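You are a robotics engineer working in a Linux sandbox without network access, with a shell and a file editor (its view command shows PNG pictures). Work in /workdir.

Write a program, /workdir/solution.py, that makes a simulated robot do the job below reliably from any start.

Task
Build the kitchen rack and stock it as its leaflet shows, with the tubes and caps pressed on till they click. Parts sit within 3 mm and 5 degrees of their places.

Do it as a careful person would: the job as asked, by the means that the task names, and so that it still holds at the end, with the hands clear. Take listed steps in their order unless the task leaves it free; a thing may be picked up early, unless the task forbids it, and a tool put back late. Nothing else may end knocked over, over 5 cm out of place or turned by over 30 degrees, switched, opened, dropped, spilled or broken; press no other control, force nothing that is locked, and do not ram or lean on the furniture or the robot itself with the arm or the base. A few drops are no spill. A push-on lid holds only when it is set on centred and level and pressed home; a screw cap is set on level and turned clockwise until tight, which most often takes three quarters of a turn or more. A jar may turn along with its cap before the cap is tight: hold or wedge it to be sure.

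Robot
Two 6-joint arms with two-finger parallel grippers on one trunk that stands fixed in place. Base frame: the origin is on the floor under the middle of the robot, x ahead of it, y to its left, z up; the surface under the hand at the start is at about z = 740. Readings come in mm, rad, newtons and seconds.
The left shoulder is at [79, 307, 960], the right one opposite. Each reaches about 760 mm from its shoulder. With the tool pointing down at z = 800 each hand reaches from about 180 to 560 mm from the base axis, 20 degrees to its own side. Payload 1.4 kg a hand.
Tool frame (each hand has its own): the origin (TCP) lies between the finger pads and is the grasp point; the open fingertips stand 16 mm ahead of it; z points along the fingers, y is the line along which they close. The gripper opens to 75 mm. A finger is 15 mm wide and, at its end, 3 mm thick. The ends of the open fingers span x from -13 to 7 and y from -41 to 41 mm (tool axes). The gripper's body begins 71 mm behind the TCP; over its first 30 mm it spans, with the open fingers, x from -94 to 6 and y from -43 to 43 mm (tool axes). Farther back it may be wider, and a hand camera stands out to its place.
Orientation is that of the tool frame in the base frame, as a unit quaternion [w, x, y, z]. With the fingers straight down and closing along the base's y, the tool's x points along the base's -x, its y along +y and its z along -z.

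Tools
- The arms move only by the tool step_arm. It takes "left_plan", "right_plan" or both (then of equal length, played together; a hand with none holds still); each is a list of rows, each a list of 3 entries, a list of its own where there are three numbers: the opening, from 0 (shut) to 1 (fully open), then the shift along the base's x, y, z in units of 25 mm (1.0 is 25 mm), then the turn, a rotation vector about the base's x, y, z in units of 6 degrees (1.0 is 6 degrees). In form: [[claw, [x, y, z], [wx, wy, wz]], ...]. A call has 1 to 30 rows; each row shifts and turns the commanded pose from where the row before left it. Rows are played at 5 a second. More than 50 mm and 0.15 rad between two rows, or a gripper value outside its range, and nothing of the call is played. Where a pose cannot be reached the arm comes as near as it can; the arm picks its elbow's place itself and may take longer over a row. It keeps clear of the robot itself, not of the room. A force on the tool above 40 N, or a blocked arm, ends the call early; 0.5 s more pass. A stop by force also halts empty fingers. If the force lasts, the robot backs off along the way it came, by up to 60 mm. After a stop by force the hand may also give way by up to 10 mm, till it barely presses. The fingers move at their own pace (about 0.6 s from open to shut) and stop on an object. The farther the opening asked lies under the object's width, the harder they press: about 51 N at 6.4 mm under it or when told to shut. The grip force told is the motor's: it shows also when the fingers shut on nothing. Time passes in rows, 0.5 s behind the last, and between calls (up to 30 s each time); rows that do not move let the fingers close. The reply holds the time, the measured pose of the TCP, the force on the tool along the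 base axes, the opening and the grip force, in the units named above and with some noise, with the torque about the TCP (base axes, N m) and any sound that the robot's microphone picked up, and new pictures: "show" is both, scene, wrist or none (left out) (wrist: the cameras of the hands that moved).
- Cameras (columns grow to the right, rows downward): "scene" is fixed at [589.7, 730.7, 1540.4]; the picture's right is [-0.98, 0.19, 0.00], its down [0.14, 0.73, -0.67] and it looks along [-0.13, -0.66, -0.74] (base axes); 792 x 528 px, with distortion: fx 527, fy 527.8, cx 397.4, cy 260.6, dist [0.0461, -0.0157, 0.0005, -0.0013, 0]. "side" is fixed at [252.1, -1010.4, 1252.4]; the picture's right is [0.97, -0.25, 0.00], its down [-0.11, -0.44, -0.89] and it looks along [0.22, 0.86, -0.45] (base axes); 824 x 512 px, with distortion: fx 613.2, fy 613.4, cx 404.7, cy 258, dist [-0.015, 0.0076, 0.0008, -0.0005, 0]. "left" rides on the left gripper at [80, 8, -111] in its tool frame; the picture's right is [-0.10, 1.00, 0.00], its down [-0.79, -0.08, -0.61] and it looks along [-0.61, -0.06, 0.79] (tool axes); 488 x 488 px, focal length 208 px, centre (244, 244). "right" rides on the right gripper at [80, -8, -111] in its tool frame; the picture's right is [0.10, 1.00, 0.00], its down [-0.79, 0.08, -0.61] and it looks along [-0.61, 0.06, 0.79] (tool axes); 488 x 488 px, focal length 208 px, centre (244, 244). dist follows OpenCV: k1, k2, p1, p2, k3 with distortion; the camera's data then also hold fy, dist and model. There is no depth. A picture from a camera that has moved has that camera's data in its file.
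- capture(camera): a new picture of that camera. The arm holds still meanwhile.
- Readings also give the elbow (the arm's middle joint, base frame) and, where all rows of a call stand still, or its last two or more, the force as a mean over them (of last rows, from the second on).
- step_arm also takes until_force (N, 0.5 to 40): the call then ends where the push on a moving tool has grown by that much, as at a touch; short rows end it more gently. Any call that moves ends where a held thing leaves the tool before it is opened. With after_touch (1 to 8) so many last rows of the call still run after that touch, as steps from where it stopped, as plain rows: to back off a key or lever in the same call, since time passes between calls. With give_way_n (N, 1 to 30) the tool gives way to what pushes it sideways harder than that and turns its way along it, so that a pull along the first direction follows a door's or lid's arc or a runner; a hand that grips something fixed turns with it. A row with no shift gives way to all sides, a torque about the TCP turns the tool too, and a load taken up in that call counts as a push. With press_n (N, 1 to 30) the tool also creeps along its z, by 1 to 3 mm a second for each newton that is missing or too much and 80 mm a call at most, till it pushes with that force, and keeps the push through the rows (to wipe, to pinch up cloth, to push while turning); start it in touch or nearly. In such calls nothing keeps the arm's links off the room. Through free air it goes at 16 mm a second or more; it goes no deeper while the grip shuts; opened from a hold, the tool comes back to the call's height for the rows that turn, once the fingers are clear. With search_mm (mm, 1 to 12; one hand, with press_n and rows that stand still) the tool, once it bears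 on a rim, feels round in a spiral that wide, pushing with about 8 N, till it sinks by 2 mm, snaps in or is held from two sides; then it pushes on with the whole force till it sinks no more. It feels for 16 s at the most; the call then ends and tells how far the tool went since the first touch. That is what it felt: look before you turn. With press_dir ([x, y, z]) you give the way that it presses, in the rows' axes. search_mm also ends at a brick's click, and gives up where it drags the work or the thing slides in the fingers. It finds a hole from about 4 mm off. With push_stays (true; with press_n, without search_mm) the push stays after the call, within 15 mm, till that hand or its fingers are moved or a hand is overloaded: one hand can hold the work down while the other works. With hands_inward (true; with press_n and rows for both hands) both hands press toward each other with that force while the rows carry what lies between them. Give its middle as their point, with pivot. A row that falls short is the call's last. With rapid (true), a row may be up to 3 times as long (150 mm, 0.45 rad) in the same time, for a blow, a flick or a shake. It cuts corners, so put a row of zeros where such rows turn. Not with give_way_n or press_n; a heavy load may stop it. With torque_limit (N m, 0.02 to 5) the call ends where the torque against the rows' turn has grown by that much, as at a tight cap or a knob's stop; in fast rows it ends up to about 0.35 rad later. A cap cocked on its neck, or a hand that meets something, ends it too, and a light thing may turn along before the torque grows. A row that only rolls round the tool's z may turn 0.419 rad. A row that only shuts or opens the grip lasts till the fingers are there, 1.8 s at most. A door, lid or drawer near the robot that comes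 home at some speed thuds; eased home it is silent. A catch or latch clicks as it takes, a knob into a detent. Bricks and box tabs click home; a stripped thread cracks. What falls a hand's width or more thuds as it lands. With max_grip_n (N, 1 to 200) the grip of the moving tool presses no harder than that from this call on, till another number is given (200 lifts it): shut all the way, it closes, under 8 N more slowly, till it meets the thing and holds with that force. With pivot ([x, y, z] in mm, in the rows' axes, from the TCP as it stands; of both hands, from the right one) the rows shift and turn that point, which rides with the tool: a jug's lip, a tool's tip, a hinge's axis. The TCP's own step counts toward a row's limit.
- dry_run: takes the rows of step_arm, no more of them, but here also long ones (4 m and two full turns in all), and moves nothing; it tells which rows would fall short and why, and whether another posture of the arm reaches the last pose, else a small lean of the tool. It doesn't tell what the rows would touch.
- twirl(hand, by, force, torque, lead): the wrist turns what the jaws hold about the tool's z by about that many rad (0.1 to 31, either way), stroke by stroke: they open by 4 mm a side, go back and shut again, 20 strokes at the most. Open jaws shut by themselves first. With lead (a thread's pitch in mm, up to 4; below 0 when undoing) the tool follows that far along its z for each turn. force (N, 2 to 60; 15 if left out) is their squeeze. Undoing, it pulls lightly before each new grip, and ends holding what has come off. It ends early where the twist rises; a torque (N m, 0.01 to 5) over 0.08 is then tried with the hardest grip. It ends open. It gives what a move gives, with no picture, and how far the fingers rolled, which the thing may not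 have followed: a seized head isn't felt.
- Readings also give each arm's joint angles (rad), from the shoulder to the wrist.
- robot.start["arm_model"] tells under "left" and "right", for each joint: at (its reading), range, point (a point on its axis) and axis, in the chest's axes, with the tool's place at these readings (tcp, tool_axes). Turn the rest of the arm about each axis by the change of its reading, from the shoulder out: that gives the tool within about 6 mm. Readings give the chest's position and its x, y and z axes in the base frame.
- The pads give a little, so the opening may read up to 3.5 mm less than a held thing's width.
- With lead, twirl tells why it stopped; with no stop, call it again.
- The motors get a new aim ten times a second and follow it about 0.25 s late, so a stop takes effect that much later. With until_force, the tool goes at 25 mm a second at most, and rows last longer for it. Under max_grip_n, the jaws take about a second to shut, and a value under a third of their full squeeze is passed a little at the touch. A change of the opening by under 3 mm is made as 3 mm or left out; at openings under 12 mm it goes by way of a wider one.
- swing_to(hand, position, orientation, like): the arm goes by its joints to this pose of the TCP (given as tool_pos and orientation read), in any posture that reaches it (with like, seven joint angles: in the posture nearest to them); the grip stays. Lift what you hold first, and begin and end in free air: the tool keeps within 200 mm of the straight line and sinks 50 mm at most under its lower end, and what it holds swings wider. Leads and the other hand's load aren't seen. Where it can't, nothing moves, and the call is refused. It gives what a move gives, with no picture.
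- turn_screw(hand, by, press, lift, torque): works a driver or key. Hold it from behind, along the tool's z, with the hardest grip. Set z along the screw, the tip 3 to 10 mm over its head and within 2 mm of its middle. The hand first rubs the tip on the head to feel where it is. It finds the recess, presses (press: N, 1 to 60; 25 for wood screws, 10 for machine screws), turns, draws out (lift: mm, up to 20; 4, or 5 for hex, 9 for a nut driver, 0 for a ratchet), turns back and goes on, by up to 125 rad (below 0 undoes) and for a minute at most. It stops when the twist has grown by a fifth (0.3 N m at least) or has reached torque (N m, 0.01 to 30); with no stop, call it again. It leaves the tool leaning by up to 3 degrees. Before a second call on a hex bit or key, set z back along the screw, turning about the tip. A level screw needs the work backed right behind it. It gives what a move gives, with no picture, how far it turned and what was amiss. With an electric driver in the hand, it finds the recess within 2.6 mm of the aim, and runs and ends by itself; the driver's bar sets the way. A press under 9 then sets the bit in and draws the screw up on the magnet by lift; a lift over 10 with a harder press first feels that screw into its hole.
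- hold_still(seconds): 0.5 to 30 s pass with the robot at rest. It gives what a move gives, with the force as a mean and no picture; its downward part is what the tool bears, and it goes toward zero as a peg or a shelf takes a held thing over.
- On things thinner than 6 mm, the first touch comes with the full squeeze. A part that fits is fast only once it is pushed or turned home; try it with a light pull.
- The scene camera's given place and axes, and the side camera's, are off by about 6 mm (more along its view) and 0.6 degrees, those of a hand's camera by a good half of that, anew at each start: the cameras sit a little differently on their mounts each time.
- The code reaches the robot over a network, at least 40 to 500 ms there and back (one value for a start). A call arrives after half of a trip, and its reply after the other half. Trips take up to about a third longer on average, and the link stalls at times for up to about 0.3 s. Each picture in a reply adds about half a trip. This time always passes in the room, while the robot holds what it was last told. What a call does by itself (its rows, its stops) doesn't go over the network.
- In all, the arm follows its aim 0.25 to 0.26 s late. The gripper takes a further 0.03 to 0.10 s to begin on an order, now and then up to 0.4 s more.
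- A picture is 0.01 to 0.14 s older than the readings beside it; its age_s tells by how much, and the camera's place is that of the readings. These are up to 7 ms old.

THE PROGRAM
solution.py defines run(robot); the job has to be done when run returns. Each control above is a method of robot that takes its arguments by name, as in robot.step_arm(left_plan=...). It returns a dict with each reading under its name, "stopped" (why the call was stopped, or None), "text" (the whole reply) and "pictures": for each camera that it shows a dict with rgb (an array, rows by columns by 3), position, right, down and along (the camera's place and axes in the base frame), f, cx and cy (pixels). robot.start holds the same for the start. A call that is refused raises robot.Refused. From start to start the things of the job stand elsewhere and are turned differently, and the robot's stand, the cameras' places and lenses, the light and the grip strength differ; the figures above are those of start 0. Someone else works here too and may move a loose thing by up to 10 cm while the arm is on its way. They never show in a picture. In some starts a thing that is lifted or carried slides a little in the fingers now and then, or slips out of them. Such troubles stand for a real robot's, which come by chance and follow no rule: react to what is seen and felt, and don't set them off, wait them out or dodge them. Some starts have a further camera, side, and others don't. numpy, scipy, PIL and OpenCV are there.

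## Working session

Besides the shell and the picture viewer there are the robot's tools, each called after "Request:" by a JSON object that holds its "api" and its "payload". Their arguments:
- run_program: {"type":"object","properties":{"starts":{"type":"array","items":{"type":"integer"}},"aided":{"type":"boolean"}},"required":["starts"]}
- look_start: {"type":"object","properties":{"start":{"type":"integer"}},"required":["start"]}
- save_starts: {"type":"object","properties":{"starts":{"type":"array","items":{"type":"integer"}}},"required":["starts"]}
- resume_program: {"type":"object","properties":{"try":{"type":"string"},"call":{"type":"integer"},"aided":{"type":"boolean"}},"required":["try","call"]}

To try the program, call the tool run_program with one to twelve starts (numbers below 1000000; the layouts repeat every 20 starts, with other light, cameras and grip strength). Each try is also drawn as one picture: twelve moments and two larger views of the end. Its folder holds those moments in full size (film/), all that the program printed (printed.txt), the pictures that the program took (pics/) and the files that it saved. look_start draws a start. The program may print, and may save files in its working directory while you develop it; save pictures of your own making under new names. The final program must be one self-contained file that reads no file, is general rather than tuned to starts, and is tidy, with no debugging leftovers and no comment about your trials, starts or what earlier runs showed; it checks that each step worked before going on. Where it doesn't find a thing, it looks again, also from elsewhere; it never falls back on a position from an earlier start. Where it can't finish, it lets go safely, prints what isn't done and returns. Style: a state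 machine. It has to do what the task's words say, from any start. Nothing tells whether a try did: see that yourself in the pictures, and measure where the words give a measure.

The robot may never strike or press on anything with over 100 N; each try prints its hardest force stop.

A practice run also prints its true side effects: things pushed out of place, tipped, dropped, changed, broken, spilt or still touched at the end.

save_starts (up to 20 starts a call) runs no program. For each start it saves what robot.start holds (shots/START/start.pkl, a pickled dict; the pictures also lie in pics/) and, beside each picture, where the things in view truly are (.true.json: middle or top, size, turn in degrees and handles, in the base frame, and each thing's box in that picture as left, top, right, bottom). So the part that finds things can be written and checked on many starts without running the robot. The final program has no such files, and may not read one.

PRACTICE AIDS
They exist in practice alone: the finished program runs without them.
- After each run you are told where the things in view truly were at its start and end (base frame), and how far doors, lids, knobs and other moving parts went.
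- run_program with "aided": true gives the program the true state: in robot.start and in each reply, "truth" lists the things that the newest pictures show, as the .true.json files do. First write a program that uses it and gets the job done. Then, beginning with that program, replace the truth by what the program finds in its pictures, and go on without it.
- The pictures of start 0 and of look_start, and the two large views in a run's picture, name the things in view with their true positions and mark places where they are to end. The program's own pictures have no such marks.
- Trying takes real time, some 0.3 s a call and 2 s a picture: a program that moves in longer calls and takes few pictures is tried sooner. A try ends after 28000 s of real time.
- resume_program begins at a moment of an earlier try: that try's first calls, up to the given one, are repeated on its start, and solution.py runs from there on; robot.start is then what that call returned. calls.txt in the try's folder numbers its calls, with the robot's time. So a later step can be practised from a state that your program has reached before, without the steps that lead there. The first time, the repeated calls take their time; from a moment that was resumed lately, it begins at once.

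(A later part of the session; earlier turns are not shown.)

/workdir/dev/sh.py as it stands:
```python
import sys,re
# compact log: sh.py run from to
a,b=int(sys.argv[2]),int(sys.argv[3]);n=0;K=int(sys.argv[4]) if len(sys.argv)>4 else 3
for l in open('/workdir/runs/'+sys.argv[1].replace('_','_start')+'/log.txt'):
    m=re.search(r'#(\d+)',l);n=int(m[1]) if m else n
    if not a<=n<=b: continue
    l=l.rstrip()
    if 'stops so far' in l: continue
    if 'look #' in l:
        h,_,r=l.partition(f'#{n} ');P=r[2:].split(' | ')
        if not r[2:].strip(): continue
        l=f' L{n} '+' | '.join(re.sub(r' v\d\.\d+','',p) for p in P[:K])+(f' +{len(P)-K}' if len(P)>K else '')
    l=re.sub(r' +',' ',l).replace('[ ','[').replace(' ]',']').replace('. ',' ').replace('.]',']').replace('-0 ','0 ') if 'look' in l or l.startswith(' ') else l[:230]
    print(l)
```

```bash
cd /workdir; python3 dev/sh.py 026_21 499 625 2 | cut -c1-210 | head -120
```

```text
 L499 orange s q0.77 s1.1 [-0.4 0.7 1.5][0.3 -0.3 0.3] T[10 -4 -3]y-1t0/1
== #499 t999.4 choose
== #499 t999.4 take cap right cost -2.6 from [376.7 -35.4 740. ] to [466.8  25.8 945.7] orange shelf grip 6 at [ 0.  0. 12.] open 42.0/42.0 z [0.05, 0.69, -0.72] -> z [0.23, 0.66, -0.72] x [-0.22, -0.68, -0.7] 
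 L501 base q0.76 s3.4 f0.61 [-2.3 1.8 -1][-0.6 -0.3 0.4] T[9 -4 -2]y-1t0/0 | cap q0.88 s1.6 f0.66 [0.4 2.4 -0.9][0.2 0 0] T[7 -4 0]t0/0
 L503 base q0.67 s1.8 f0.55 [-0.2 0 0.3][-0.3 -0.1 -0.1] T[9 -4 -2]y-0t0/0 | cap q0.74 s2.0 f0.63 [-0.4 1.1 -1.1][0.2 0.1 0] T[7 -4 0]t0/0
 #509 t1020.6 lead [-2.6 3.1 -1.4] F[1.4 0.9 -0.8] w22.7 g51.5
 L511 cap q0.85 s4.1 [-2.1 -0.1 -1.7][-0.1 4.2 -0] T[6 -4 1]t0/4 | cap NO q0.82 s1.6 [-4.7 0 -1.1][-0.2 7.8 0] T[6 -5 -1]t0/0
== #511 t1024.2 bring
 L513 cap q0.80 s2.7 [0.3 0.2 0.4][0 1.1 0] T[7 -6 -2]t4/1 | beige sh q0.83 s2.5 [1.9 0.1 -1.1][0.4 -0.6 0.4] T[9 -4 -2]y-1t0/0 +1
 L515 cap q0.73 s1.8 [0 0.2 0.1][0 0.6 0.1] T[9 -6 -2]t5/1 | beige sh q0.83 s1.6 [-0.3 0.3 -0.6][0.3 0 0] T[9 -4 -2]y-1t0/0 +1
 L521 cap q0.75 s1.4 [0 0.2 0][-0.1 0.3 0.1] T[7 -5 -2]t6/1 | beige sh q0.70 s2.6 [1.5 -0.2 -1][0.2 0 -0.4] T[9 -4 -2]y-1t0/0 +1
 L525 cap q0.68 s0.9 [0.3 0.1 -0][0 0.2 0] T[8 -6 -2]t6/1 | beige sh q0.81 s1.6 [0.9 0.4 -0.2][0.3 -0.2 -0] T[9 -4 -2]y-1t0/0 +1
== #525 t1046.9 fit
 #526 t1048.6 miss [-2.1 -1 5.5] [-0.3 0.7 0] lead [1.6 0.6 -3.2] F[2.1 1.2 2.2] w22.7 g50.9
 #527 t1050.1 miss [-0.8 0 1.1] [0.1 0.2 0.1] lead [2.5 0.6 -3] F[2.5 0.9 3.2] w22.7 g51.2
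 #529 t1052.2 miss [-2.2 -2.3 -4.6] [-0.5 0.6 -0.3] lead [-18.9 -21.1 -31.6] F[0.4 -0.3 15.7] w22.7 g51.5
 #531 t1054.3 miss [-4 -3.6 -8.5] [-0.7 1 -0.3] lead [-25.8 -26.8 -37.3] F[-0.8 -0.6 19.8] w22.7 g50.5
 #533 t1056.4 miss [-4.7 -3.9 -12.2] [-0.9 1.4 -0.3] lead [-32.9 -35.2 -42.5] F[1 0.2 22.8] w22.7 g51.3
 #535 t1058.5 miss [-4.9 -4.6 -14.8] [-1.3 1.7 -0.3] lead [-39.8 -40.8 -46.5] F[2 1.3 24.4] w22.7 g50.8
 #537 t1060.6 miss [-4.8 -5.2 -16.8] [-1.2 1.6 -0.5] lead [-47.1 -46.5 -51.2] F[1.5 1.3 28.3] w22.7 g50.7
 #539 t1062.8 miss [-5.1 -5.5 -17.1] [-1.4 1.8 -0.4] lead [-54 -52.7 -56] F[-1.3 -0.8 30.6] w22.7 g51.0
 !! #541 t1064.9 snap
 #541 t1064.9 miss [-5.2 -6.3 -19.6] [-1.7 1.9 -0.5] lead [-60.8 -59.1 -58.7] F[3.5 2.1 35.9] w23.0 g50.8
 #542 t1067.2 miss [0.3 -1.4 -0.6] [-0.1 -0.2 -0.2] lead [1.6 2 -2] F[-7 -3.3 -3] w22.7 g51.0
== #542 t1067.2 release
 #543 t1069.0 miss [0 -1.6 -1.5] [-0.1 -0.2 -0.2] lead [2 2.1 -1.2] F[1.5 1.4 0.6] w41.9 g0.1
 L545 beige sh q0.79 s1.8 [0.4 -1.4 -1][0.2 -0.2 0.5] T[9 -4 -2]y-2t0/0 | orange s q0.66 s1.9 [0.6 1.5 -0.4][0 0.1 -0.4] T[9 -5 -2]y-2t0/1 +1
== #545 t1072.2 choose
== #545 t1072.2 take cap left cost -2.0 from [387.1 244.3 739.9] to [468.  139.9 943.9] orange shelf grip 4 at [ 0.  0. 12.] open 42.0/42.0 z [-0.13, -0.48, -0.87] -> z [0.4, -0.3, -0.86] x [-0.7, 0.51, -0.51] 
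 L548 base q0.91 s1.3 f0.59 [-1.9 -0.8 -0.3][-0.1 0.1 -0.1] T[9 -4 -2]y-2t0/0 | yellow b q0.85 s1.5 f0.62 [-0.4 0.5 -0.9][0 0.3 0.2] T[9 -9 0]y-1t0/0 +2
 L550 base q0.89 s0.4 f0.61 [-0.1 -0.1 0.2][-0.1 0 -0] T[9 -4 -2]y-1t0/0 | yellow b q0.84 s1.0 f0.62 [-0.3 0.4 -0.4][0 0.1 0.1] T[9 -9 0]y-1t0/0 +2
 #556 t1099.4 lead [1.7 2.3 1.5] F[4.2 0.3 -0.6] w23.0 g50.8
 L558 cap q0.90 s0.8 [0.8 -0.1 -0.6][-0.1 0.1 -0] T[10 50 -44]t0/1
== #558 t1103.0 bring
 L560 cap q0.87 s0.7 [0.8 0 -0.4][0 -0.1 0] | beige sh q0.91 s1.7 [-0.5 2 -0.6][0 -0.1 -0.4] T[10 -5 -2]y-1t0/0 +2
 L562 cap q0.82 s0.6 [0.2 0.1 -0.2][0 0 0] | beige sh q0.90 s0.9 [-0.2 0.1 -0.1][-0.1 0 0.1] T[10 -5 -2]y-1t0/0 +2
 L565 cap q0.83 s0.6 [-0.1 -0.1 0][-0.1 0.2 -0] | beige sh q0.92 s1.2 [-0.2 0.5 -0.3][-0.1 0 -0] T[10 -5 -2]y-1t0/0 +2
== #565 t1118.8 fit
 #566 t1120.5 miss [0.3 -0.2 5.9] [0.3 0 -0] lead [1.6 -1.8 0.3] F[6.7 -1.9 1.5] w23.0 g51.4
 #567 t1122.0 miss [-0.1 0.1 1.6] [0.2 -0.1 -0.1] lead [1.7 -2.2 0.1] F[6 -2.5 1.4] w23.0 g51.0
 #569 t1124.1 miss [-3.2 1.2 -3.1] [0.4 0.4 -0.1] lead [-23.8 9.8 -20.4] F[2.4 -1.1 14.4] w23.0 g51.1
 #571 t1126.2 miss [-3.4 1.2 -3.2] [0.6 0.8 -0.1] lead [-32.9 14.2 -26.1] F[-0.8 -0.1 17.9] w23.0 g51.0
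 #573 t1128.3 miss [-5.4 2 -6.6] [0.7 1.4 -0.1] lead [-40.6 17.6 -28.7] F[-0.2 -0.8 20.8] w23.0 g51.2
 !! #575 t1130.4 snap
 #575 t1130.4 miss [-5.7 2 -8.3] [0.8 1.5 -0.2] lead [-47.9 21.8 -31.6] F[2.4 -0.8 22.4] w23.0 g50.4
 #576 t1132.1 miss [0.2 -0.3 0.5] [0.2 0 -0.2] lead [1.2 -2.5 0.9] F[0.6 -0.4 -3.8] w23.0 g51.2
== #576 t1132.1 release
 #577 t1133.8 miss [0.2 -0.2 2.2] [0.1 -0.3 -0.4] lead [1.6 -1.9 -0.9] F[1.6 -0.8 -1.8] w41.9 g0.3
 L579 beige sh q0.93 s1.1 [-0.3 1.4 -0.3][-0.1 0 -0.3] T[10 -6 -2]y-1t0/0 | orange s q0.85 s2.1 [0.9 -1.3 -1.4][0.1 0 0.2] T[9 -5 -3]y-0t0/0 +2
== #579 t1137.1 choose
== #579 t1137.1 take cap left cost -1.1 from [385.6 300.3 739.8] to [274.6 140.6 944.2] orange shelf grip 4 at [ 0.  0. 12.] open 42.0/42.0 z [0.49, 0.08, -0.87] -> z [-0.16, -0.48, -0.86] x [0.28, 0.82, -0.51]
 L581 base NO q0.84 s1.7 f0.11 [0.2 -0.7 -1.3][-0.1 0.2 0.1] T[9 -4 -2]y-1t0/0 | cap q0.89 s1.7 f0.66 [1.6 0.4 -1.6][0 0 0] T[13 -7 0]t0/0 +1
 L583 base NO q0.86 s1.5 f0.03 [-0.4 -0.9 -1][0.1 -0.1 -0.3] T[9 -4 -2]y-1t0/0 | cap q0.86 s1.9 f0.58 [1.7 -0.8 -0.8][0.1 0 -0.1] T[13 -6 0]t0/0 +1
 #585 t1150.3 lead [2.3 1.2 1.4] F[-1.3 0.2 3.5] w23.0 g51.1
 L587 cap q0.87 s1.2 [1 0 -1.3][0 0.3 -0] T[13 -7 0]t0/0
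== #587 t1154.0 bring
 L590 cap q0.89 s1.2 [0.1 -0.2 -0.2][-0.1 -0.2 -0] T[11 -3 -2]t1/0 | beige sh q0.88 s1.8 [0.5 -0.6 -0.6][-0.5 0 0] T[9 -5 -1]y-1t0/0 +2
 L592 cap q0.88 s0.7 [0 -0.1 -0.1][0 -0.2 -0] T[11 -3 -2]t0/1 | beige sh q0.92 s1.4 [0.2 -0.1 -0.4][-0.2 0 -0] T[9 -5 -1]y-1t0/0 +2
 L598 cap q0.89 s0.6 [0.1 -0.1 -0.1][0 0.1 -0] T[10 -3 -3]t0/0 | beige sh q0.90 s1.2 [0.1 -0.6 -0.2][-0.3 0 0] T[9 -5 -1]y-1t0/0 +2
== #598 t1175.3 fit
 #599 t1177.0 miss [-3 0.7 12.5] [-0.1 0.1 0.1] lead [3.7 0.4 -6.8] F[0.4 2.6 17.8] w23.0 g51.3
 #600 t1178.5 miss [-4.4 -0.6 7.3] [-0.5 0.7 0.2] lead [7.4 0.1 -12] F[-2.2 6.3 31.9] w22.7 g51.3
 !! #601 t1179.7 snap
 #601 t1179.7 miss [1.8 0.4 6.2] [0.7 0.6 -0] lead [5.5 -0.2 -0] F[-3.9 1.3 -3.8] w23.0 g50.9
 #602 t1181.0 miss [3.1 2.6 17.1] [1 -0.5 0.2] lead [2.6 -2.3 0.2] F[1.5 -1.7 -2.3] w23.0 g50.8
 #603 t1182.3 miss [1.9 2.8 17.5] [0.9 -0.6 0.2] lead [1.1 -4.5 0.5] F[3.6 -0.9 -1.1] w22.7 g51.2
 #604 t1183.6 miss [-0.7 0.6 18.2] [0.1 0.1 0.2] lead [2 -4.7 0.4] F[-1.3 -0.6 -1.9] w22.7 g51.4
 #605 t1184.9 miss [-1.1 0 18.6] [0 0.3 0.1] lead [2 -4.6 0.3] F[-0.6 -0.3 -2.3] w22.7 g51.1
 L605 cap q0.89 s0.8 [0.3 0 -0.1][-0.1 0 -0] T[11 -3 -2]t0/0 | beige sh q0.87 s1.9 [1.1 0 -0.1][-0.2 -0.2 -0.2] T[9 -4 -1]y-1t0/0 +2
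 #606 t1186.4 miss [-2.3 0 17.7] [0.2 0.4 0.1] lead [3.9 -4.9 0.4] F[4.8 -1.6 0.2] w22.7 g50.8
 #607 t1187.7 miss [-1.4 1 17] [0 0.3 0] lead [5.2 -5.8 1.3] F[2.8 -1.9 0.4] w22.7 g50.3
 #608 t1189.0 miss [0.4 0 18.5] [-0.1 0 0] lead [4.8 -5.7 1.1] F[-4.8 0.5 -4.5] w22.7 g51.2
 #609 t1190.3 miss [0.5 0 18.6] [-0.1 0 0] lead [4.7 -5.7 1] F[-4.2 0.6 -3.9] w22.7 g51.1
 L609 cap q0.88 s0.6 [0.2 0 -0.1][-0.1 0.1 -0] T[11 -2 -2]t0/0 | beige sh q0.90 s1.6 [0.2 0.3 -0.6][-0.2 0 -0.1] T[9 -4 -1]y-1t0/0 +2
 #610 t1192.0 miss [0.7 -0.8 10] [-0.3 -0.2 -0.4] lead [4 -5.2 -1] F[1.6 1.2 6.1] w22.7 g50.8
 #611 t1193.5 miss [-0.8 -1.2 1.1] [-0.7 -0.1 -0.7] lead [4.9 -4.2 -0.9] F[-0.3 2.5 6.2] w23.0 g51.4
 #613 t1195.6 miss [-1.7 1 -1] [-0.3 0.2 -0.5] lead [-2.4 8.3 -9.9] F[0.6 0.4 19.4] w23.0 g50.9
 #615 t1197.7 miss [-2.5 1.6 -1.9] [-0.1 0.5 -0.4] lead [-3.5 13.2 -12.2] F[0.8 0.8 20.9] w23.0 g50.9
 #617 t1199.8 miss [-3.7 2.8 -4.4] [0.3 1.1 -0.1] lead [-5.3 16.8 -12.5] F[0.3 -0.1 21.7] w23.0 g51.2
 #619 t1201.9 miss [-4.5 3.6 -5.2] [0.5 1.3 -0.1] lead [-6.7 19.7 -14.1] F[2.1 -1.4 24] w23.0 g51.2
 #621 t1204.0 miss [-5.7 4.2 -6.5] [0.5 1.4 -0] lead [-7.4 23.5 -15.5] F[3.5 -1.5 27] w22.7 g50.8
 #623 t1206.2 miss [-5.6 3.9 -6.5] [0.5 1.5 -0.1] lead [-9.5 28 -17.1] F[0.9 -0.6 30] w22.7 g50.9
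 #625 t1208.2 miss [-5.7 4.5 -7] [0.7 1.6 0] lead [-11.7 31.2 -18.6] F[4.4 -2.4 37.2] w22.7 g50.8
```

```bash
cd /workdir; sed -n '/^class Thing/,$p' src/p3_vision.py
```

```text
class Thing:
    """Anything with a pose, given in the world or in a parent (a hand or another thing)."""

    def __init__(self, belief, kind, shape, pose, doubt, parent=None):
        self.belief, self.kind, self.shape = belief, kind, shape
        self.local, self.parent, self.at = pose, parent, belief.add(doubt)
        belief.things.append(self)

    @property
    def pose(self):
        return self.local if self.parent is None else self.parent.pose @ self.local

    @property
    def place(self):
        return self.pose[:3, 3]

    def jacobian(self):
        J = self.belief.columns(self.at, adjoint(self.pose))
        return J if self.parent is None else J + self.parent.jacobian()

    def put(self, local, doubt, parent=None):
        self.local, self.parent = local, parent
        self.belief.forget(self.at, doubt)

    def loosen(self, doubt, axes=np.eye(4)):
        """Adds doubt, which is given along axes that have this pose on the thing."""
        root = adjoint(axes) * doubt
        self.belief.P[self.at, self.at] += root @ root.T


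class Picture:
    """A camera's picture, with its colours measured against the table's."""

    def __init__(self, data, camera, table_colour=None):
        self.camera, self.silhouettes = camera, {}
        self.rgb = data["rgb"].astype(np.float32)
        self.size = np.array(self.rgb.shape[1::-1])
        self.focal, self.centre = data["f"], np.array([data["cx"], data["cy"]]) - 0.5
        soft = cv2.GaussianBlur(self.rgb, (0, 0), 1.0)
        self.noise = 1.0 + 2.0 * np.median(np.abs(self.rgb - soft)[::3, ::3])
        self.light = soft.mean(2) + 2
        self.colour = np.log(soft[..., [0, 2]] + 2) - np.log(soft[..., 1:2] + 2)
        self.table_colour = self.find_table_colour(table_colour)
        self.colour -= self.table_colour

    def find_table_colour(self, earlier):
        grid = np.mgrid[240:800:12, -520:580:12, TABLE_Z:TABLE_Z + 1].reshape(3, -1).T
        uv, seen = self.pixels(apply(inverse(self.camera.pose), grid))
        colours = self.colour[uv[seen, 1].astype(int), uv[seen, 0].astype(int)]
        expected, width = ((0.16, -0.27), (0.13, 0.17)) if earlier is None else (earlier, (0.08, 0.12))
        wooden = colours[(np.abs(colours - expected) < width).all(1)]
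        found = np.median(wooden, 0) if len(wooden) > 100 else np.array(expected)
        return np.float32(found if earlier is None else (found + 2 * earlier) / 3)

    def project(self, points):
        """Pixels of points given in the camera's axes."""
        return points[..., :2] / np.maximum(points[..., 2:], 1) * self.focal + self.centre

    def pixels(self, points, border=3):
        uv = self.project(points)
        return uv, (points[..., 2] > 15) & (uv > border).all(-1) & (uv < self.size - 1 - border).all(-1)

    def likeness(self, colours, window=(slice(None), slice(None))):
        """From 0 to 1, how well each pixel has one of these colours."""
        off = [(self.colour[window] - np.float32(c[:2])) / np.float32(c[2:]) for c in colours]
        return np.exp(-0.5 * np.min([(o * o).sum(-1) for o in off], 0))

    def dark(self):
        """From 0 to 1, how much darker each pixel is than its surroundings."""
        usual = cv2.medianBlur(np.uint8(np.minimum(self.light, 255)), 61) + np.float32(1)
        return np.clip((0.5 - self.light / usual) / 0.15, 0, 1)

    def wood(self):
        return self.likeness(WOOD) * (1 - self.dark)

    def silhouette(self, thing):
        """On a coarse grid, the pixels whose rays meet the thing."""
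        width, height = self.size
        uv = np.mgrid[1.5:width:4, 1.5:height:4].T
        rays = unit(np.dstack([(uv - self.centre) / self.focal, np.ones(uv.shape[:2])])).reshape(-1, 3)
        pose = inverse(self.camera.pose) @ thing.pose
        return np.isfinite(thing.shape.depth(inverse(pose)[:3, 3], rays @ pose[:3, :3])).reshape(uv.shape[:2])

    def covered(self, things):
        """The pixels that show one of these things, or lie next to one."""
        for thing in things:
            if thing not in self.silhouettes:
                self.silhouettes[thing] = self.silhouette(thing)
        mask = np.uint8(np.any([self.silhouettes[thing] for thing in things], 0))
        return cv2.dilate(cv2.resize(mask, tuple(self.size), interpolation=cv2.INTER_NEAREST), np.ones((5, 5), np.uint8)) > 0

    def lookup(self, image, points):
        """The image's values at points given in the camera's axes; zero beyond its borders."""
        uv = np.clip(self.project(points) + 1.5, 0, self.size + 1).astype(int) * (points[..., 2:] > 15)
        return np.pad(image, ((1, 1), (1, 1)) + ((0, 0),) * (image.ndim - 2))[uv[..., 1], uv[..., 0]]

    def sample(self, image, uv):
        flat = uv.reshape(len(uv), -1, 2).astype(np.float32)
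        values = cv2.remap(image, flat, None, cv2.INTER_LINEAR, borderMode=cv2.BORDER_REPLICATE)
        return values.reshape(uv.shape[:-1] + image.shape[2:])


class Outline:
    """The edges of a shape that a picture should show, with the shape at a pose in the camera's axes.

    Each edge may show a little off its true place, and more so on shiny metal: these are its biases.
    """

    def __init__(self, picture, shape, pose, screens):
        self.picture, self.shape = picture, shape
        eye = inverse(pose)[:3, 3]
        samples = shape.edges(eye)
        seen = picture.pixels(apply(pose, samples[0]), 4)[1]
        points, steps, edge, crease = (values[seen] for values in samples)
        at = apply(pose, points)
        along = picture.project(apply(pose, points + steps)) - picture.project(at)
        normal = unit(along)[:, ::-1] * (1, -1)
        aside = np.c_[normal, np.zeros(len(at))] * at[:, 2:] / picture.focal
        far = norm(at)
        own = shape.depth(eye, unit(np.vstack([at + 0.9 * aside, at - 0.9 * aside])) @ pose[:3, :3]).reshape(2, -1)
        wide = unit(np.vstack([at + 2.5 * aside, at - 2.5 * aside]))
        other = np.full(len(wide), np.inf)
        for screen, screen_pose in screens:
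            other = np.minimum(other, screen.depth(inverse(screen_pose)[:3, 3], wide @ screen_pose[:3, :3]))
        free = (own.max(0) > far - 2.5) & (other.reshape(2, -1).min(0) > far - 3)
        stands_out = (own.max(0) > far + 7) & (own.min(0) < far + 7)
        keep = free & (stands_out | crease) & (norm(along) > 0.15)
        outward = np.where(own[0] < own[1], -1, 1)
        self.points, self.normal = points[keep], (normal * outward[:, None])[keep]
        doubt = outward * np.where(crease | (not shape.shiny), 0.25, 0.9)
        self.biases = (edge[keep, None] == np.unique(edge[keep])) * doubt[keep, None]
        self.border = np.isinf(own.max(0))[keep]
        self.half = np.clip(norm(along), 0.7, 3.0)[keep]
        self.weight = np.where(self.border, 1.0, np.where(crease[keep] & shape.shiny, 1.5, 0.35)) * np.clip(norm(along)[keep], 0.3, 1.5) / 1.5

    def pixels(self, pose):
        return self.picture.project(apply(pose, self.points))

    def slopes(self, pose):
        """How each sample's pixel moves with a twist in the shape's axes."""
        step = np.array([0.05] * 3 + [0.0005] * 3)
        return np.moveaxis((self.pixels(pose @ nudge(np.diag(step))) - self.pixels(pose)) / step[:, None, None], 0, -1)

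    def scorer(self, pose, blur, reach):
        """A function that rates many poses near this one by how well the edges meet the picture."""
        picture, uv = self.picture, self.pixels(pose)
        low = np.clip(uv.min(0) - reach, 0, picture.size - 8).astype(int)
        high = np.clip(uv.max(0) + reach, low + 8, picture.size).astype(int)
        window = (slice(low[1], high[1]), slice(low[0], high[0]))
        layers = np.dstack([picture.likeness(self.shape.colours, window), picture.colour[window] * 5,
                            np.log(picture.light[window]) * 2]).astype(np.float32)
        layers = cv2.GaussianBlur(layers, (0, 0), blur)
        gy, gx = (g * np.float32(2.5 * np.hypot(blur, 1)) for g in np.gradient(layers, axis=(0, 1)))
        tensor = np.dstack([(a[..., 1:] * b[..., 1:]).sum(2) for a, b in ((gx, gx), (gx, gy), (gy, gy))])
        tensor /= tensor[..., :1] + tensor[..., 2:] + 0.4
        field = np.pad(np.dstack([gx[..., 0], gy[..., 0], tensor]), ((1, 1), (1, 1), (0, 0)))
        pick = np.unique(np.linspace(0, len(uv) - 1, 160).astype(int))
        (nx, ny), border = self.normal[pick].T, self.border[pick]
        mix = np.c_[-nx * border, -ny * border, nx * nx - 0.3, 2 * nx * ny, ny * ny - 0.3]
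        mix = np.float32(mix * self.weight[pick, None] / self.weight[pick].sum())

        def score(poses):
            at = np.clip(picture.project(apply(poses, self.points[pick])) - low + 1.5, 0, high - low + 1).astype(int)
            return np.einsum("hsk,sk->h", field[at[..., 1], at[..., 0]], mix)
        return score

    def find_edges(self, pose, reach):
        """Offsets along each normal at which the picture has an edge, and how sure each one is."""
        picture, uv = self.picture, self.pixels(pose)
        s = np.arange(-reach - 3.5, reach + 3.6, 0.5)
        along = self.normal[:, ::-1] * (1, -1) * self.half[:, None]
        grid = uv[:, None, None] + s[:, None, None] * self.normal[:, None, None]
        profile = picture.sample(picture.rgb, grid + np.linspace(-1, 1, 5)[:, None] * along[:, None, None]).mean(2)
        inner, outer = profile[:, 3:-6] + profile[:, 4:-5], profile[:, 5:-4] + profile[:, 6:-3]
        inner, outer = (inner + profile[:, 2:-7]) / 3, (outer + profile[:, 7:-2]) / 3
        level = norm(profile).mean(1, keepdims=True) + 5
        hue = norm(np.cross(inner, outer)) / level
        shade = np.abs(norm(outer) - norm(inner))
        strength = np.hypot(hue, shade * np.where(self.border, 0.2, 0.5)[:, None])
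        before, here, after = strength[:, :-2], strength[:, 1:-1], strength[:, 2:]
        offset = s[5:-6] + 0.25 + 0.25 * np.clip((before - after) / np.minimum(before - 2 * here + after, -1e-6), -1, 1)
        floor = 0.012 * level + 0.25 * picture.noise
        sure = ((here >= before) & (here > after)) * here ** 2 / (here ** 2 + floor ** 2)
        sure *= np.minimum(here / (strength.max(1, keepdims=True) + 1e-6) * 2, 1)
        inside = np.log(profile[:, 1:-10] + 2)
        off = [(inside[..., [0, 2]] - inside[..., 1:2] - picture.table_colour - c[:2]) / c[2:] for c in self.shape.colours]
        alike = np.exp(-0.125 * np.min([(o * o).sum(-1) for o in off], 0))
        return offset, sure * np.where(self.border[:, None], 0.3 + 0.7 * alike, 1)


class Fit:
    """The pose of a thing that best explains one picture, given what was believed before."""

    def __init__(self, picture, thing, screens, roughly_there=False):
        self.thing, self.quality, self.count = thing, 0.0, 0
        to_camera = inverse(picture.camera.pose)
        screens = [(shape, to_camera @ pose) for shape, pose in screens]
        self.start = to_camera @ thing.pose
        self.G = adjoint(inverse(thing.pose)) @ (thing.jacobian() - picture.camera.jacobian())
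        self.prior = self.G @ thing.belief.P @ self.G.T + np.diag(spread(0.05, 0.05, 0.02, 0.02) ** 2)
        self.sight = np.r_[inverse(self.start)[:3, 3], 0, 0, 0]
        self.pixel = norm(self.sight) / picture.focal
        self.cloud = self.prior
        if roughly_there:
            near = np.diag(spread(4, 4, 4.5, 4.5) ** 2) + np.outer(self.sight, self.sight) * 0.03 ** 2
            self.cloud = np.linalg.inv(np.linalg.inv(self.prior) + np.linalg.inv(near))
        self.step, self.surprise = np.zeros(6), 0.0
        for stage in (self.search, self.refine, self.refine):
            self.outline = Outline(picture, thing.shape, self.pose, screens)
            if self.outline.weight.sum() < 6:
                self.quality = self.count = 0.0
                return
            stage()

    @property
    def pose(self):
        return self.start @ nudge(self.step)

    def search(self):
        """Narrows a cloud of guesses down to the best, from coarse to fine."""
        slopes = self.outline.slopes(self.start)
        doubt = np.sqrt(np.percentile(np.einsum("sik,kl,sil->s", slopes, self.cloud, slopes), 80))
        if doubt < 1.0:
            return
        rng, root = np.random.default_rng(0), np.linalg.cholesky(self.cloud)
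        guesses = rng.normal(size=(int(np.clip(200 * doubt, 400, 2500)), 6)) * 1.3
        blur = np.clip(doubt / 3, 1.2, 4)
        for width in (0.45, 0.3, 0.2, 0.12, 0.08):
            score = self.outline.scorer(self.start, blur, 4 * doubt + 8)
            rating = score(self.start @ nudge(guesses @ root.T)) - 0.004 * (guesses ** 2).sum(1)
            best = guesses[np.argsort(-rating)[:20]]
            pairs = rng.integers(0, 20, (3, 350))
            fresh = best[pairs[0] // 2] + 0.6 * (best[pairs[1]] - best[pairs[2]])
            guesses = np.vstack([best, fresh + rng.normal(size=fresh.shape) * width * min(1, 3 / doubt)])
            blur = max(blur * 0.7, 0.8)
        self.step = root @ best[0]

    def refine(self):
        outline = self.outline
        offset, sure = outline.find_edges(self.pose, 3)
        J = np.c_[np.einsum("si,sik->sk", outline.normal, outline.slopes(self.pose)), outline.biases]
        state = np.r_[self.step, np.zeros(J.shape[1] - 6)]
        offset, stiffness = offset + (J @ state)[:, None], np.eye(len(state))
        stiffness[:6, :6] = np.linalg.inv(self.prior)
        scale = min(1, 40 / outline.weight.sum()) / 0.4 ** 2
        for width in (1.5, 1.1, 0.8, 0.7, 0.6):
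            miss = offset - (J @ state)[:, None]
            vote = sure * np.exp(-0.5 * (miss / width) ** 2)
            total = vote.sum(1)
            weight = scale * outline.weight * total / (total + 0.15)
            whole = J.T @ (J * weight[:, None]) + stiffness
            state += np.linalg.solve(whole, J.T @ (weight * (vote * miss).sum(1) / (total + 1e-9)) - stiffness @ state)
        self.step, self.information = state[:6], np.linalg.inv(np.linalg.inv(whole)[:6, :6]) - stiffness[:6, :6]
        self.met = (sure * (np.abs(miss) < 0.9)).max(1)
        self.quality = np.average(self.met, weights=outline.weight)
        self.count = outline.weight.sum()
        self.surprise = np.sqrt(self.step @ stiffness[:6, :6] @ self.step)

    def accept(self):
        """Takes the fit in, allowing for errors that all its edges share."""
        shared = np.diag((spread(0.3, 0.3, 0.15, 0.15) * self.pixel) ** 2)
        shared += np.outer(self.sight, self.sight) * (0.002 + 0.4 * self.pixel / self.thing.shape.radius) ** 2
        soften = np.linalg.inv(np.eye(6) + self.information @ shared)
        information = soften @ self.information
        stiffness = np.linalg.inv(self.prior)
        step = np.linalg.solve(stiffness + information, soften @ (stiffness + self.information) @ self.step)
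        self.thing.belief.update(self.G, step, information)
```

```bash
cd /workdir; cat src/p3z_finding.py; sed -n '135,241p' src/p2_shapes.py
```

```text
# ---------------------------------------------------------------- finding parts

GRID_STEP = 8
TABLE_GRID = np.mgrid[184:1000:GRID_STEP, -760:820:GRID_STEP, TABLE_Z:TABLE_Z + 1][..., 0].transpose(1, 2, 0)


def family(kind):
    return kind.split()[-1]


def on_table(kind, turn):
    """The pose in which a part that is turned in this way rests on the table, over the origin."""
    lowest = -BASE_PADS if kind == "base" else apply(turn, SHAPES[kind].corners)[:, 2].min()
    return shift(z=TABLE_Z - lowest) @ turn


def ways_to_lie(kind):
    """Poses in which a part can rest, the usual one first."""
    upright, on_its_side = frame(), spin(1, np.pi / 2)
    turns = {"tube": (on_its_side, upright), "cap": (upright, on_its_side)}.get(family(kind), (upright,))
    return [on_table(kind, turn) for turn in turns]


def lying_doubt(kind, pose, across, turn):
    """Doubt in the pose of a part that rests on the table; a round part's turn about its axis is of no account."""
    up = np.abs(pose[2, :3]) > 0.7
    turns = np.where(up, turn, 0.05) * (1, 1, 0.001 if SHAPES[kind].radius < 60 else 1)
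    return np.r_[np.where(up, 0.2, across), turns * DEG]


Verdict = collections.namedtuple("Verdict", "filled worst_filled worst_border in_view")


class Colours:
    """Rates poses of one kind of part in a picture: its colours should fill it and the table's surround it."""

    def __init__(self, picture, kind, covered):
        self.picture, self.shape, self.to_camera = picture, SHAPES[kind], inverse(picture.camera.pose)
        own, chief = picture.likeness(self.shape.colours), picture.likeness(self.shape.colours[:1])
        if family(kind) == "tube":
            own = np.maximum(np.minimum(1 - picture.wood, 1.5 * own ** 0.25), picture.dark)
        self.layers = np.dstack([own, picture.wood, np.ones_like(own), chief]) * ~covered[..., None]
        self.body = self.shape.corners.copy()
        if family(kind) in ("base", "shelf"):
            self.body[:, 2] = np.clip(self.body[:, 2], 0, TRAY_RIM)
        low, high = self.body.min(0), self.body.max(0)
        self.middle, self.half = (low + high) / 2, (high - low) / 2
        self.core = self.middle + np.random.default_rng(0).uniform(-1, 1, (50, 3)) * (self.half - 3)
        corners = block(*zip(low - 3, high + 3)).points
        self.shell = np.vstack([line(p, q, int(norm(q - p) / norm(self.half) * 5) + 1)[0]
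                                for p, q in itertools.combinations(corners, 2) if np.count_nonzero(p - q) == 1])

    def rate(self, poses):
        """A quick rating of many poses, with the part taken as a block."""
        poses = self.to_camera @ poses
        core, shell = (self.picture.lookup(self.layers, apply(poses, points)) for points in (self.core, self.shell))
        eye = inverse(poses)[..., None, :3, 3]
        t = (self.middle + np.array([-1, 1])[:, None, None, None] * self.half - eye) / (self.shell - eye + 1e-9)
        beside = t.min(0).max(-1) > t.max(0).min(-1)
        core, shell = core.mean(-2), (shell * beside[..., None]).sum(-2) / (beside.sum(-1, keepdims=True) + 1e-9)
        filled, bordered = core[:, 0] / (core[:, 2] + 0.02), shell[:, 1] / (shell[:, 2] + 0.02)
        return (filled - 0.2) * bordered * np.minimum((core[:, 2] + shell[:, 2]) / 1.4, 1) * np.minimum(core[:, 3] * 5, 1)

    def outline(self, points):
        """The corners of the pixels' hull, for points given in the camera's axes."""
        return cv2.convexHull(np.float32(self.picture.project(points)))[:, 0].astype(float)

    def judge(self, pose):
        """How well the part's true outline at this pose agrees with the colours."""
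        picture, points = self.picture, apply(self.to_camera @ pose, self.body)
        outline = self.outline(points)
        ahead = np.roll(outline, -1, 0) - outline
        way = np.r_[0, np.cumsum(norm(ahead))]
        at = np.linspace(0, way[-1], 120, endpoint=False)
        edge = np.minimum(np.searchsorted(way, at, "right"), len(ahead)) - 1
        along = unit(ahead[edge])
        rim, out = outline[edge] + along * (at - way[edge])[:, None], along[:, ::-1] * (1, -1)
        inside = rim.mean(0) + (rim - 1.5 * out - rim.mean(0)) * np.array([1, 0.85, 0.6, 0.3])[:, None, None]
        uv = np.concatenate([inside, rim + out * np.array([2.5, 4])[:, None, None]])
        values = picture.sample(self.layers, uv) * ((uv > 0) & (uv < picture.size - 1)).all(-1, keepdims=True)
        core, shell = values[:4].mean(0), values[4:].mean(0)
        sides = np.maximum(out @ around(8)[:, :2].T, 0).T ** 4
        return Verdict(core[:, 0].mean() / (core[:, 2].mean() + 0.02), ((sides @ core[:, 0] + 0.5) / (sides @ core[:, 2] + 0.5)).min(),
                       ((sides @ shell[:, 1] + 0.5) / (sides @ shell[:, 2] + 0.5)).min(), core[:, 2].mean() * (points[:, 2].min() > 15))

    def tube_lengths(self, pose):
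        """For a tube on this pose's axis: from -1 (short) to 1 (long), and the best pose for each kind."""
        gain, found, sums = self.layers[..., 0] - 0.33 * self.layers[..., 2], {}, []
        for kind in ("long tube", "short tube"):
            poses, rated = pose @ shift(z=np.arange(-20, 21, 2.0)), []
            for each in poses:
                mask = np.zeros(gain.shape, np.uint8)
                cv2.fillConvexPoly(mask, np.int32(16 * self.outline(apply(self.to_camera @ each, SHAPES[kind].corners))), 1, shift=4)
                rated.append((gain[mask > 0].sum(), np.count_nonzero(mask)))
            rated = np.array(rated)
            best = (rated[:, 0] - 0.001 * rated[:, 1] * np.abs(np.arange(-10, 11))).argmax()
            found[kind] = poses[best]
            sums.append(rated[best])
        more_gain, more_area = sums[0] - sums[1]
        return np.clip(more_gain / (0.33 * max(more_area, 20)), -1, 1), found

    def guesses(self, rest, most):
        """The likeliest poses of a part that lies in this way, best first."""
        shape, rng = self.shape, np.random.default_rng(0)
        rest = moved(rest, -apply(rest, self.middle[None])[0] * (1, 1, 0))
        step = 1 + int(shape.radius / 70)
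        seeds = TABLE_GRID[::step, ::step].reshape(-1, 3) * (1, 1, 0)
        local = apply(self.to_camera, seeds + apply(rest, self.middle[None]))
        tint = self.picture.lookup(cv2.blur(self.layers, (3 * step ** 2,) * 2), local)
        near_table = self.picture.lookup(cv2.blur(self.layers[..., 1], (40 * step ** 2,) * 2), local)
        seeds = seeds[(tint[:, 0] > 0.4) & (tint[:, 3] > 0.15) & (near_table > 0.1) & (norm(local) < 620)]
        turns = np.arange(12 if shape.radius > 28 or abs(rest[2, 2]) < 0.5 else 1) * np.pi / 12
        places = np.c_[np.repeat(seeds[:, :2], len(turns), 0), np.tile(turns, len(seeds))]

        def posed(places):
            return shift(places[..., 0], places[..., 1]) @ spin(2, places[..., 2]) @ rest

        rating, found = np.concatenate([self.rate(posed(p)) for p in np.array_split(places, len(places) // 1000 + 1)]), []
        while len(found) < most and rating.max(initial=0) > 0.12:
            best = places[rating.argmax()]
            rating[norm(places[:, :2] - best[:2]) < 0.6 * shape.radius] = 0
            for width in (1, 0.7, 0.4, 0.25):
                tries = np.vstack([best, best + rng.normal(size=(100, 3)) * (4 * step, 4 * step, 0.12) * width])
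                rated = self.rate(posed(tries))
                best = tries[rated.argmax()]
            found.append((rated.max(), posed(best)))
        return sorted(found, key=lambda guess: -guess[0])
def tray_shape(colours, feet):
    """Base or shelf; the origin is the middle of its underside."""
    outer, inner, under = (rounded_outline(i)[0] for i in (-0.25, TRAY_WALL, 1.5))
    hulls = [Hull(np.vstack([under, outer + Z * 2.5, outer + Z * TRAY_FLOOR]))]
    for i in range(1, 17, 2):
        for piece in [(i + k) % 16 for k in (0, 1)], [(i + k) % 16 for k in (1, 2)]:
            wall = np.vstack([outer[piece], inner[piece]])
            hulls.append(Hull(np.vstack([wall + Z * 2.5, wall + Z * TRAY_RIM])))
    outlines = tray_loop(0, TRAY_RIM) + tray_loop(TRAY_WALL, TRAY_RIM) + tray_loop(1, 1)
    creases, flanks = [], []
    for at in PEGS:
        peg = [(TRAY_RIM, PEG_RADIUS), (PEG_TOP - 3.5, PEG_RADIUS), (PEG_TOP, 5.5)]
        hulls += [column(at, [(TRAY_FLOOR, COLLAR_RADIUS), (TRAY_RIM, COLLAR_RADIUS)]), column(at, peg)]
        creases += [ring(at + Z * TRAY_RIM, COLLAR_RADIUS, 16), ring(at + Z * PEG_TOP, 5.5, 10)]
        corner = np.sign(at) * (TRAY_HALF[0] - TRAY_CORNER, TRAY_HALF[1] - TRAY_CORNER, 0)
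        flanks += [(at, TRAY_FLOOR, COLLAR_RADIUS, TRAY_RIM, COLLAR_RADIUS, 3), (at, *peg[0], *peg[1], 4),
                   (at, *peg[1], *peg[2], 1), (corner, 3, TRAY_CORNER, TRAY_RIM - 1, TRAY_CORNER, 3)]
        if feet > BASE_PADS:
            foot = [(0, PEG_RADIUS), (3.5 - feet, PEG_RADIUS), (-feet, 5.5)]
            hulls.append(column(at, foot))
            flanks.append((at, *foot[0], *foot[1], 3))
            outlines.append(ring(at - Z * feet, 5.5, 10))
    (a, b), (px, py, _), w = TRAY_HALF, PEGS[0], TRAY_WALL / 2
    blocks = [(0, 0, a, b, TRAY_CORNER, 0, TRAY_FLOOR), (a - w, 0, w, b - 6, 0, 0, TRAY_RIM), (0, b - w, a - 6, w, 0, 0, TRAY_RIM),
              (px, py, *[COLLAR_RADIUS] * 3, 0, TRAY_RIM), (px, py, *[PEG_RADIUS] * 3, -feet, PEG_TOP)]
    balls = (lattice(np.linspace(9 - a, a - 9, 13), (9 - b, b - 9), [9], 9) + lattice((9 - a, a - 9), np.linspace(-50, 50, 7), [9], 9)
             + lattice(np.linspace(-84, 84, 8), np.linspace(-44, 44, 5), [9], 9) + lattice((-px, px), (-py, py), (7 - feet, 25), 7))
    return Shape(hulls, colours, outlines, creases, flanks, blocks, balls)


def tube_shape(length):
    """The origin is the tube's middle, z its axis."""
    origin, ends = np.zeros(3), (-length / 2, length / 2)
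    profile = [(z, TUBE_RADIUS) for z in ends]
    return Shape([column(origin, profile)], STEEL, [ring(Z * z, TUBE_RADIUS, 20) for z in ends],
                 [ring(Z * z, TUBE_BORE, 18) for z in ends], [(origin, z, TUBE_RADIUS, 0, TUBE_RADIUS, 8) for z in ends],
                 [(0, 0, *[TUBE_RADIUS] * 3, *ends)], lattice([0], [0], np.linspace(ends[0] + 9, ends[1] - 9, 7), TUBE_RADIUS), shiny=True)


def cap_shape():
    """The origin is the middle of the cap's mouth."""
    origin, profile = np.zeros(3), [(0, CAP_RADIUS), (CAP_HEIGHT, CAP_RADIUS)]
    return Shape([column(origin, profile)], GREEN, [ring(Z * z, r, 24) for z, r in profile], [],
                 [(origin, *profile[0], *profile[1], 6)], [(0, 0, *[CAP_RADIUS] * 3, 0, CAP_HEIGHT)],
                 [(0, 0, CAP_HEIGHT / 2, CAP_RADIUS)])


def box_shape(height, colours):
    """The origin is the middle of the box's bottom."""
    a, b = BOX_LENGTH / 2, BOX_WIDTH / 2
    hull = block((-a, a), (-b, b), (0, height))
    edges = [line(p, q, int(norm(q - p) / 12) + 6)
             for p, q in itertools.combinations(hull.points, 2) if np.count_nonzero(p - q) == 1]
    balls = lattice(np.linspace(3 - a, a - 3, 13), np.linspace(3 - b, b - 3, 4), (3, height - 3), 3)
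    return Shape([hull], colours, [], edges, [], [(0, 0, a, b, 0, 0, height)], balls)


# A finger in tool axes, y from its pad: (z, x of its back, x of its front, thickness).
FINGER = [(16, -4.7, 7, 2.8), (2, -17.1, 7, 5.4), (-6, -22.2, 7, 6.6), (-20, -31.4, 7, 11.4), (-35, -48, 7, 18),
          (-50, -94, 7, 30), (-71, -94, 7, 30)]
HAND_BODY = [block((-94, 6), (-43, 43), (-90, -71)), block((-94, 7), (-43, 43), (-71, -58)),
             column(np.array([-44.0, 0, 0]), [(-90, 30), (-200, 30)], 8)]


def hand_shape(opening):
    """The gripper at an opening, in tool axes."""
    hulls, outlines = list(HAND_BODY), []
    for s in (1, -1):
        levels = [np.array([(x, s * (opening / 2 + y), z) for x in (back, front) for y in (0.3, thick)])
                  for z, back, front, thick in FINGER]
        hulls += [Hull(np.vstack(pair)) for pair in zip(levels, levels[1:])]
        outlines += [line(a[3], b[3], n) for a, b, n in zip(levels, levels[1:], (7, 4, 8, 8))]
        outlines += [line(a[0], b[0], n) for a, b, n in zip(levels, levels[1:], (7, 4, 8))]
        outlines += [line(levels[0][2], levels[0][k], 2) for k in (0, 3)]
    return Shape(hulls, STEEL, outlines)


def finger_balls():
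    """Balls that fill one finger, y from its pad."""
    z, back, front, thick = np.array(FINGER[::-1]).T
    balls = []
    for at in (14.6, 10, 5, 0, -7, -15, -25, -38, -59):
        r = min(np.interp(at, z, thick) / 2, 13)
        x0, x1 = np.interp(at, z, back) + r, 7 - r
        balls += lattice(np.linspace(x0, x1, int((x1 - x0) / (2.5 * r + 5)) + 2), [r + 0.3 + 3 * (at < -50)], [at], r)
    return np.array(balls)


FINGER_BALLS = finger_balls()
PALM_BALLS = np.array(lattice(np.linspace(-82, -6, 4), (-31, 0, 31), [-76], 13) + lattice([-44], [0], (-108, -138, -168), 31)
                      + lattice((0, 20, 40, 60), [0], [-121], 9))
CAMERA_BALL = np.array([88.0, 8, -121, 16])
FOREARM_BALLS = np.array(lattice(np.linspace(0, FOREARM[0], 6), [0], [FOREARM[1]], 42))
WRIST_BALLS = np.array([[40.0, 0, -30, 28], [62, 0, -WRIST_DROP, 38]])


def hand_balls(side, opening):
    """Balls that fill the hand, in tool axes: the fingers' come first."""
    finger = FINGER_BALLS + (0, opening / 2, 0, 0)
    return np.vstack([finger, finger * (1, -1, 1, 1), PALM_BALLS, CAMERA_BALL * (1, side, 1, 1)])


SHAPES = {"base": tray_shape(GREEN, BASE_PADS), "beige shelf": tray_shape(BEIGE, SHELF_FEET),
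          "orange shelf": tray_shape(ORANGE, SHELF_FEET), "long tube": tube_shape(85), "short tube": tube_shape(60),
          "cap": cap_shape(), "blue box": box_shape(50, BLUE), "pink box": box_shape(36, PINK), "yellow box": box_shape(40, YELLOW)}
```

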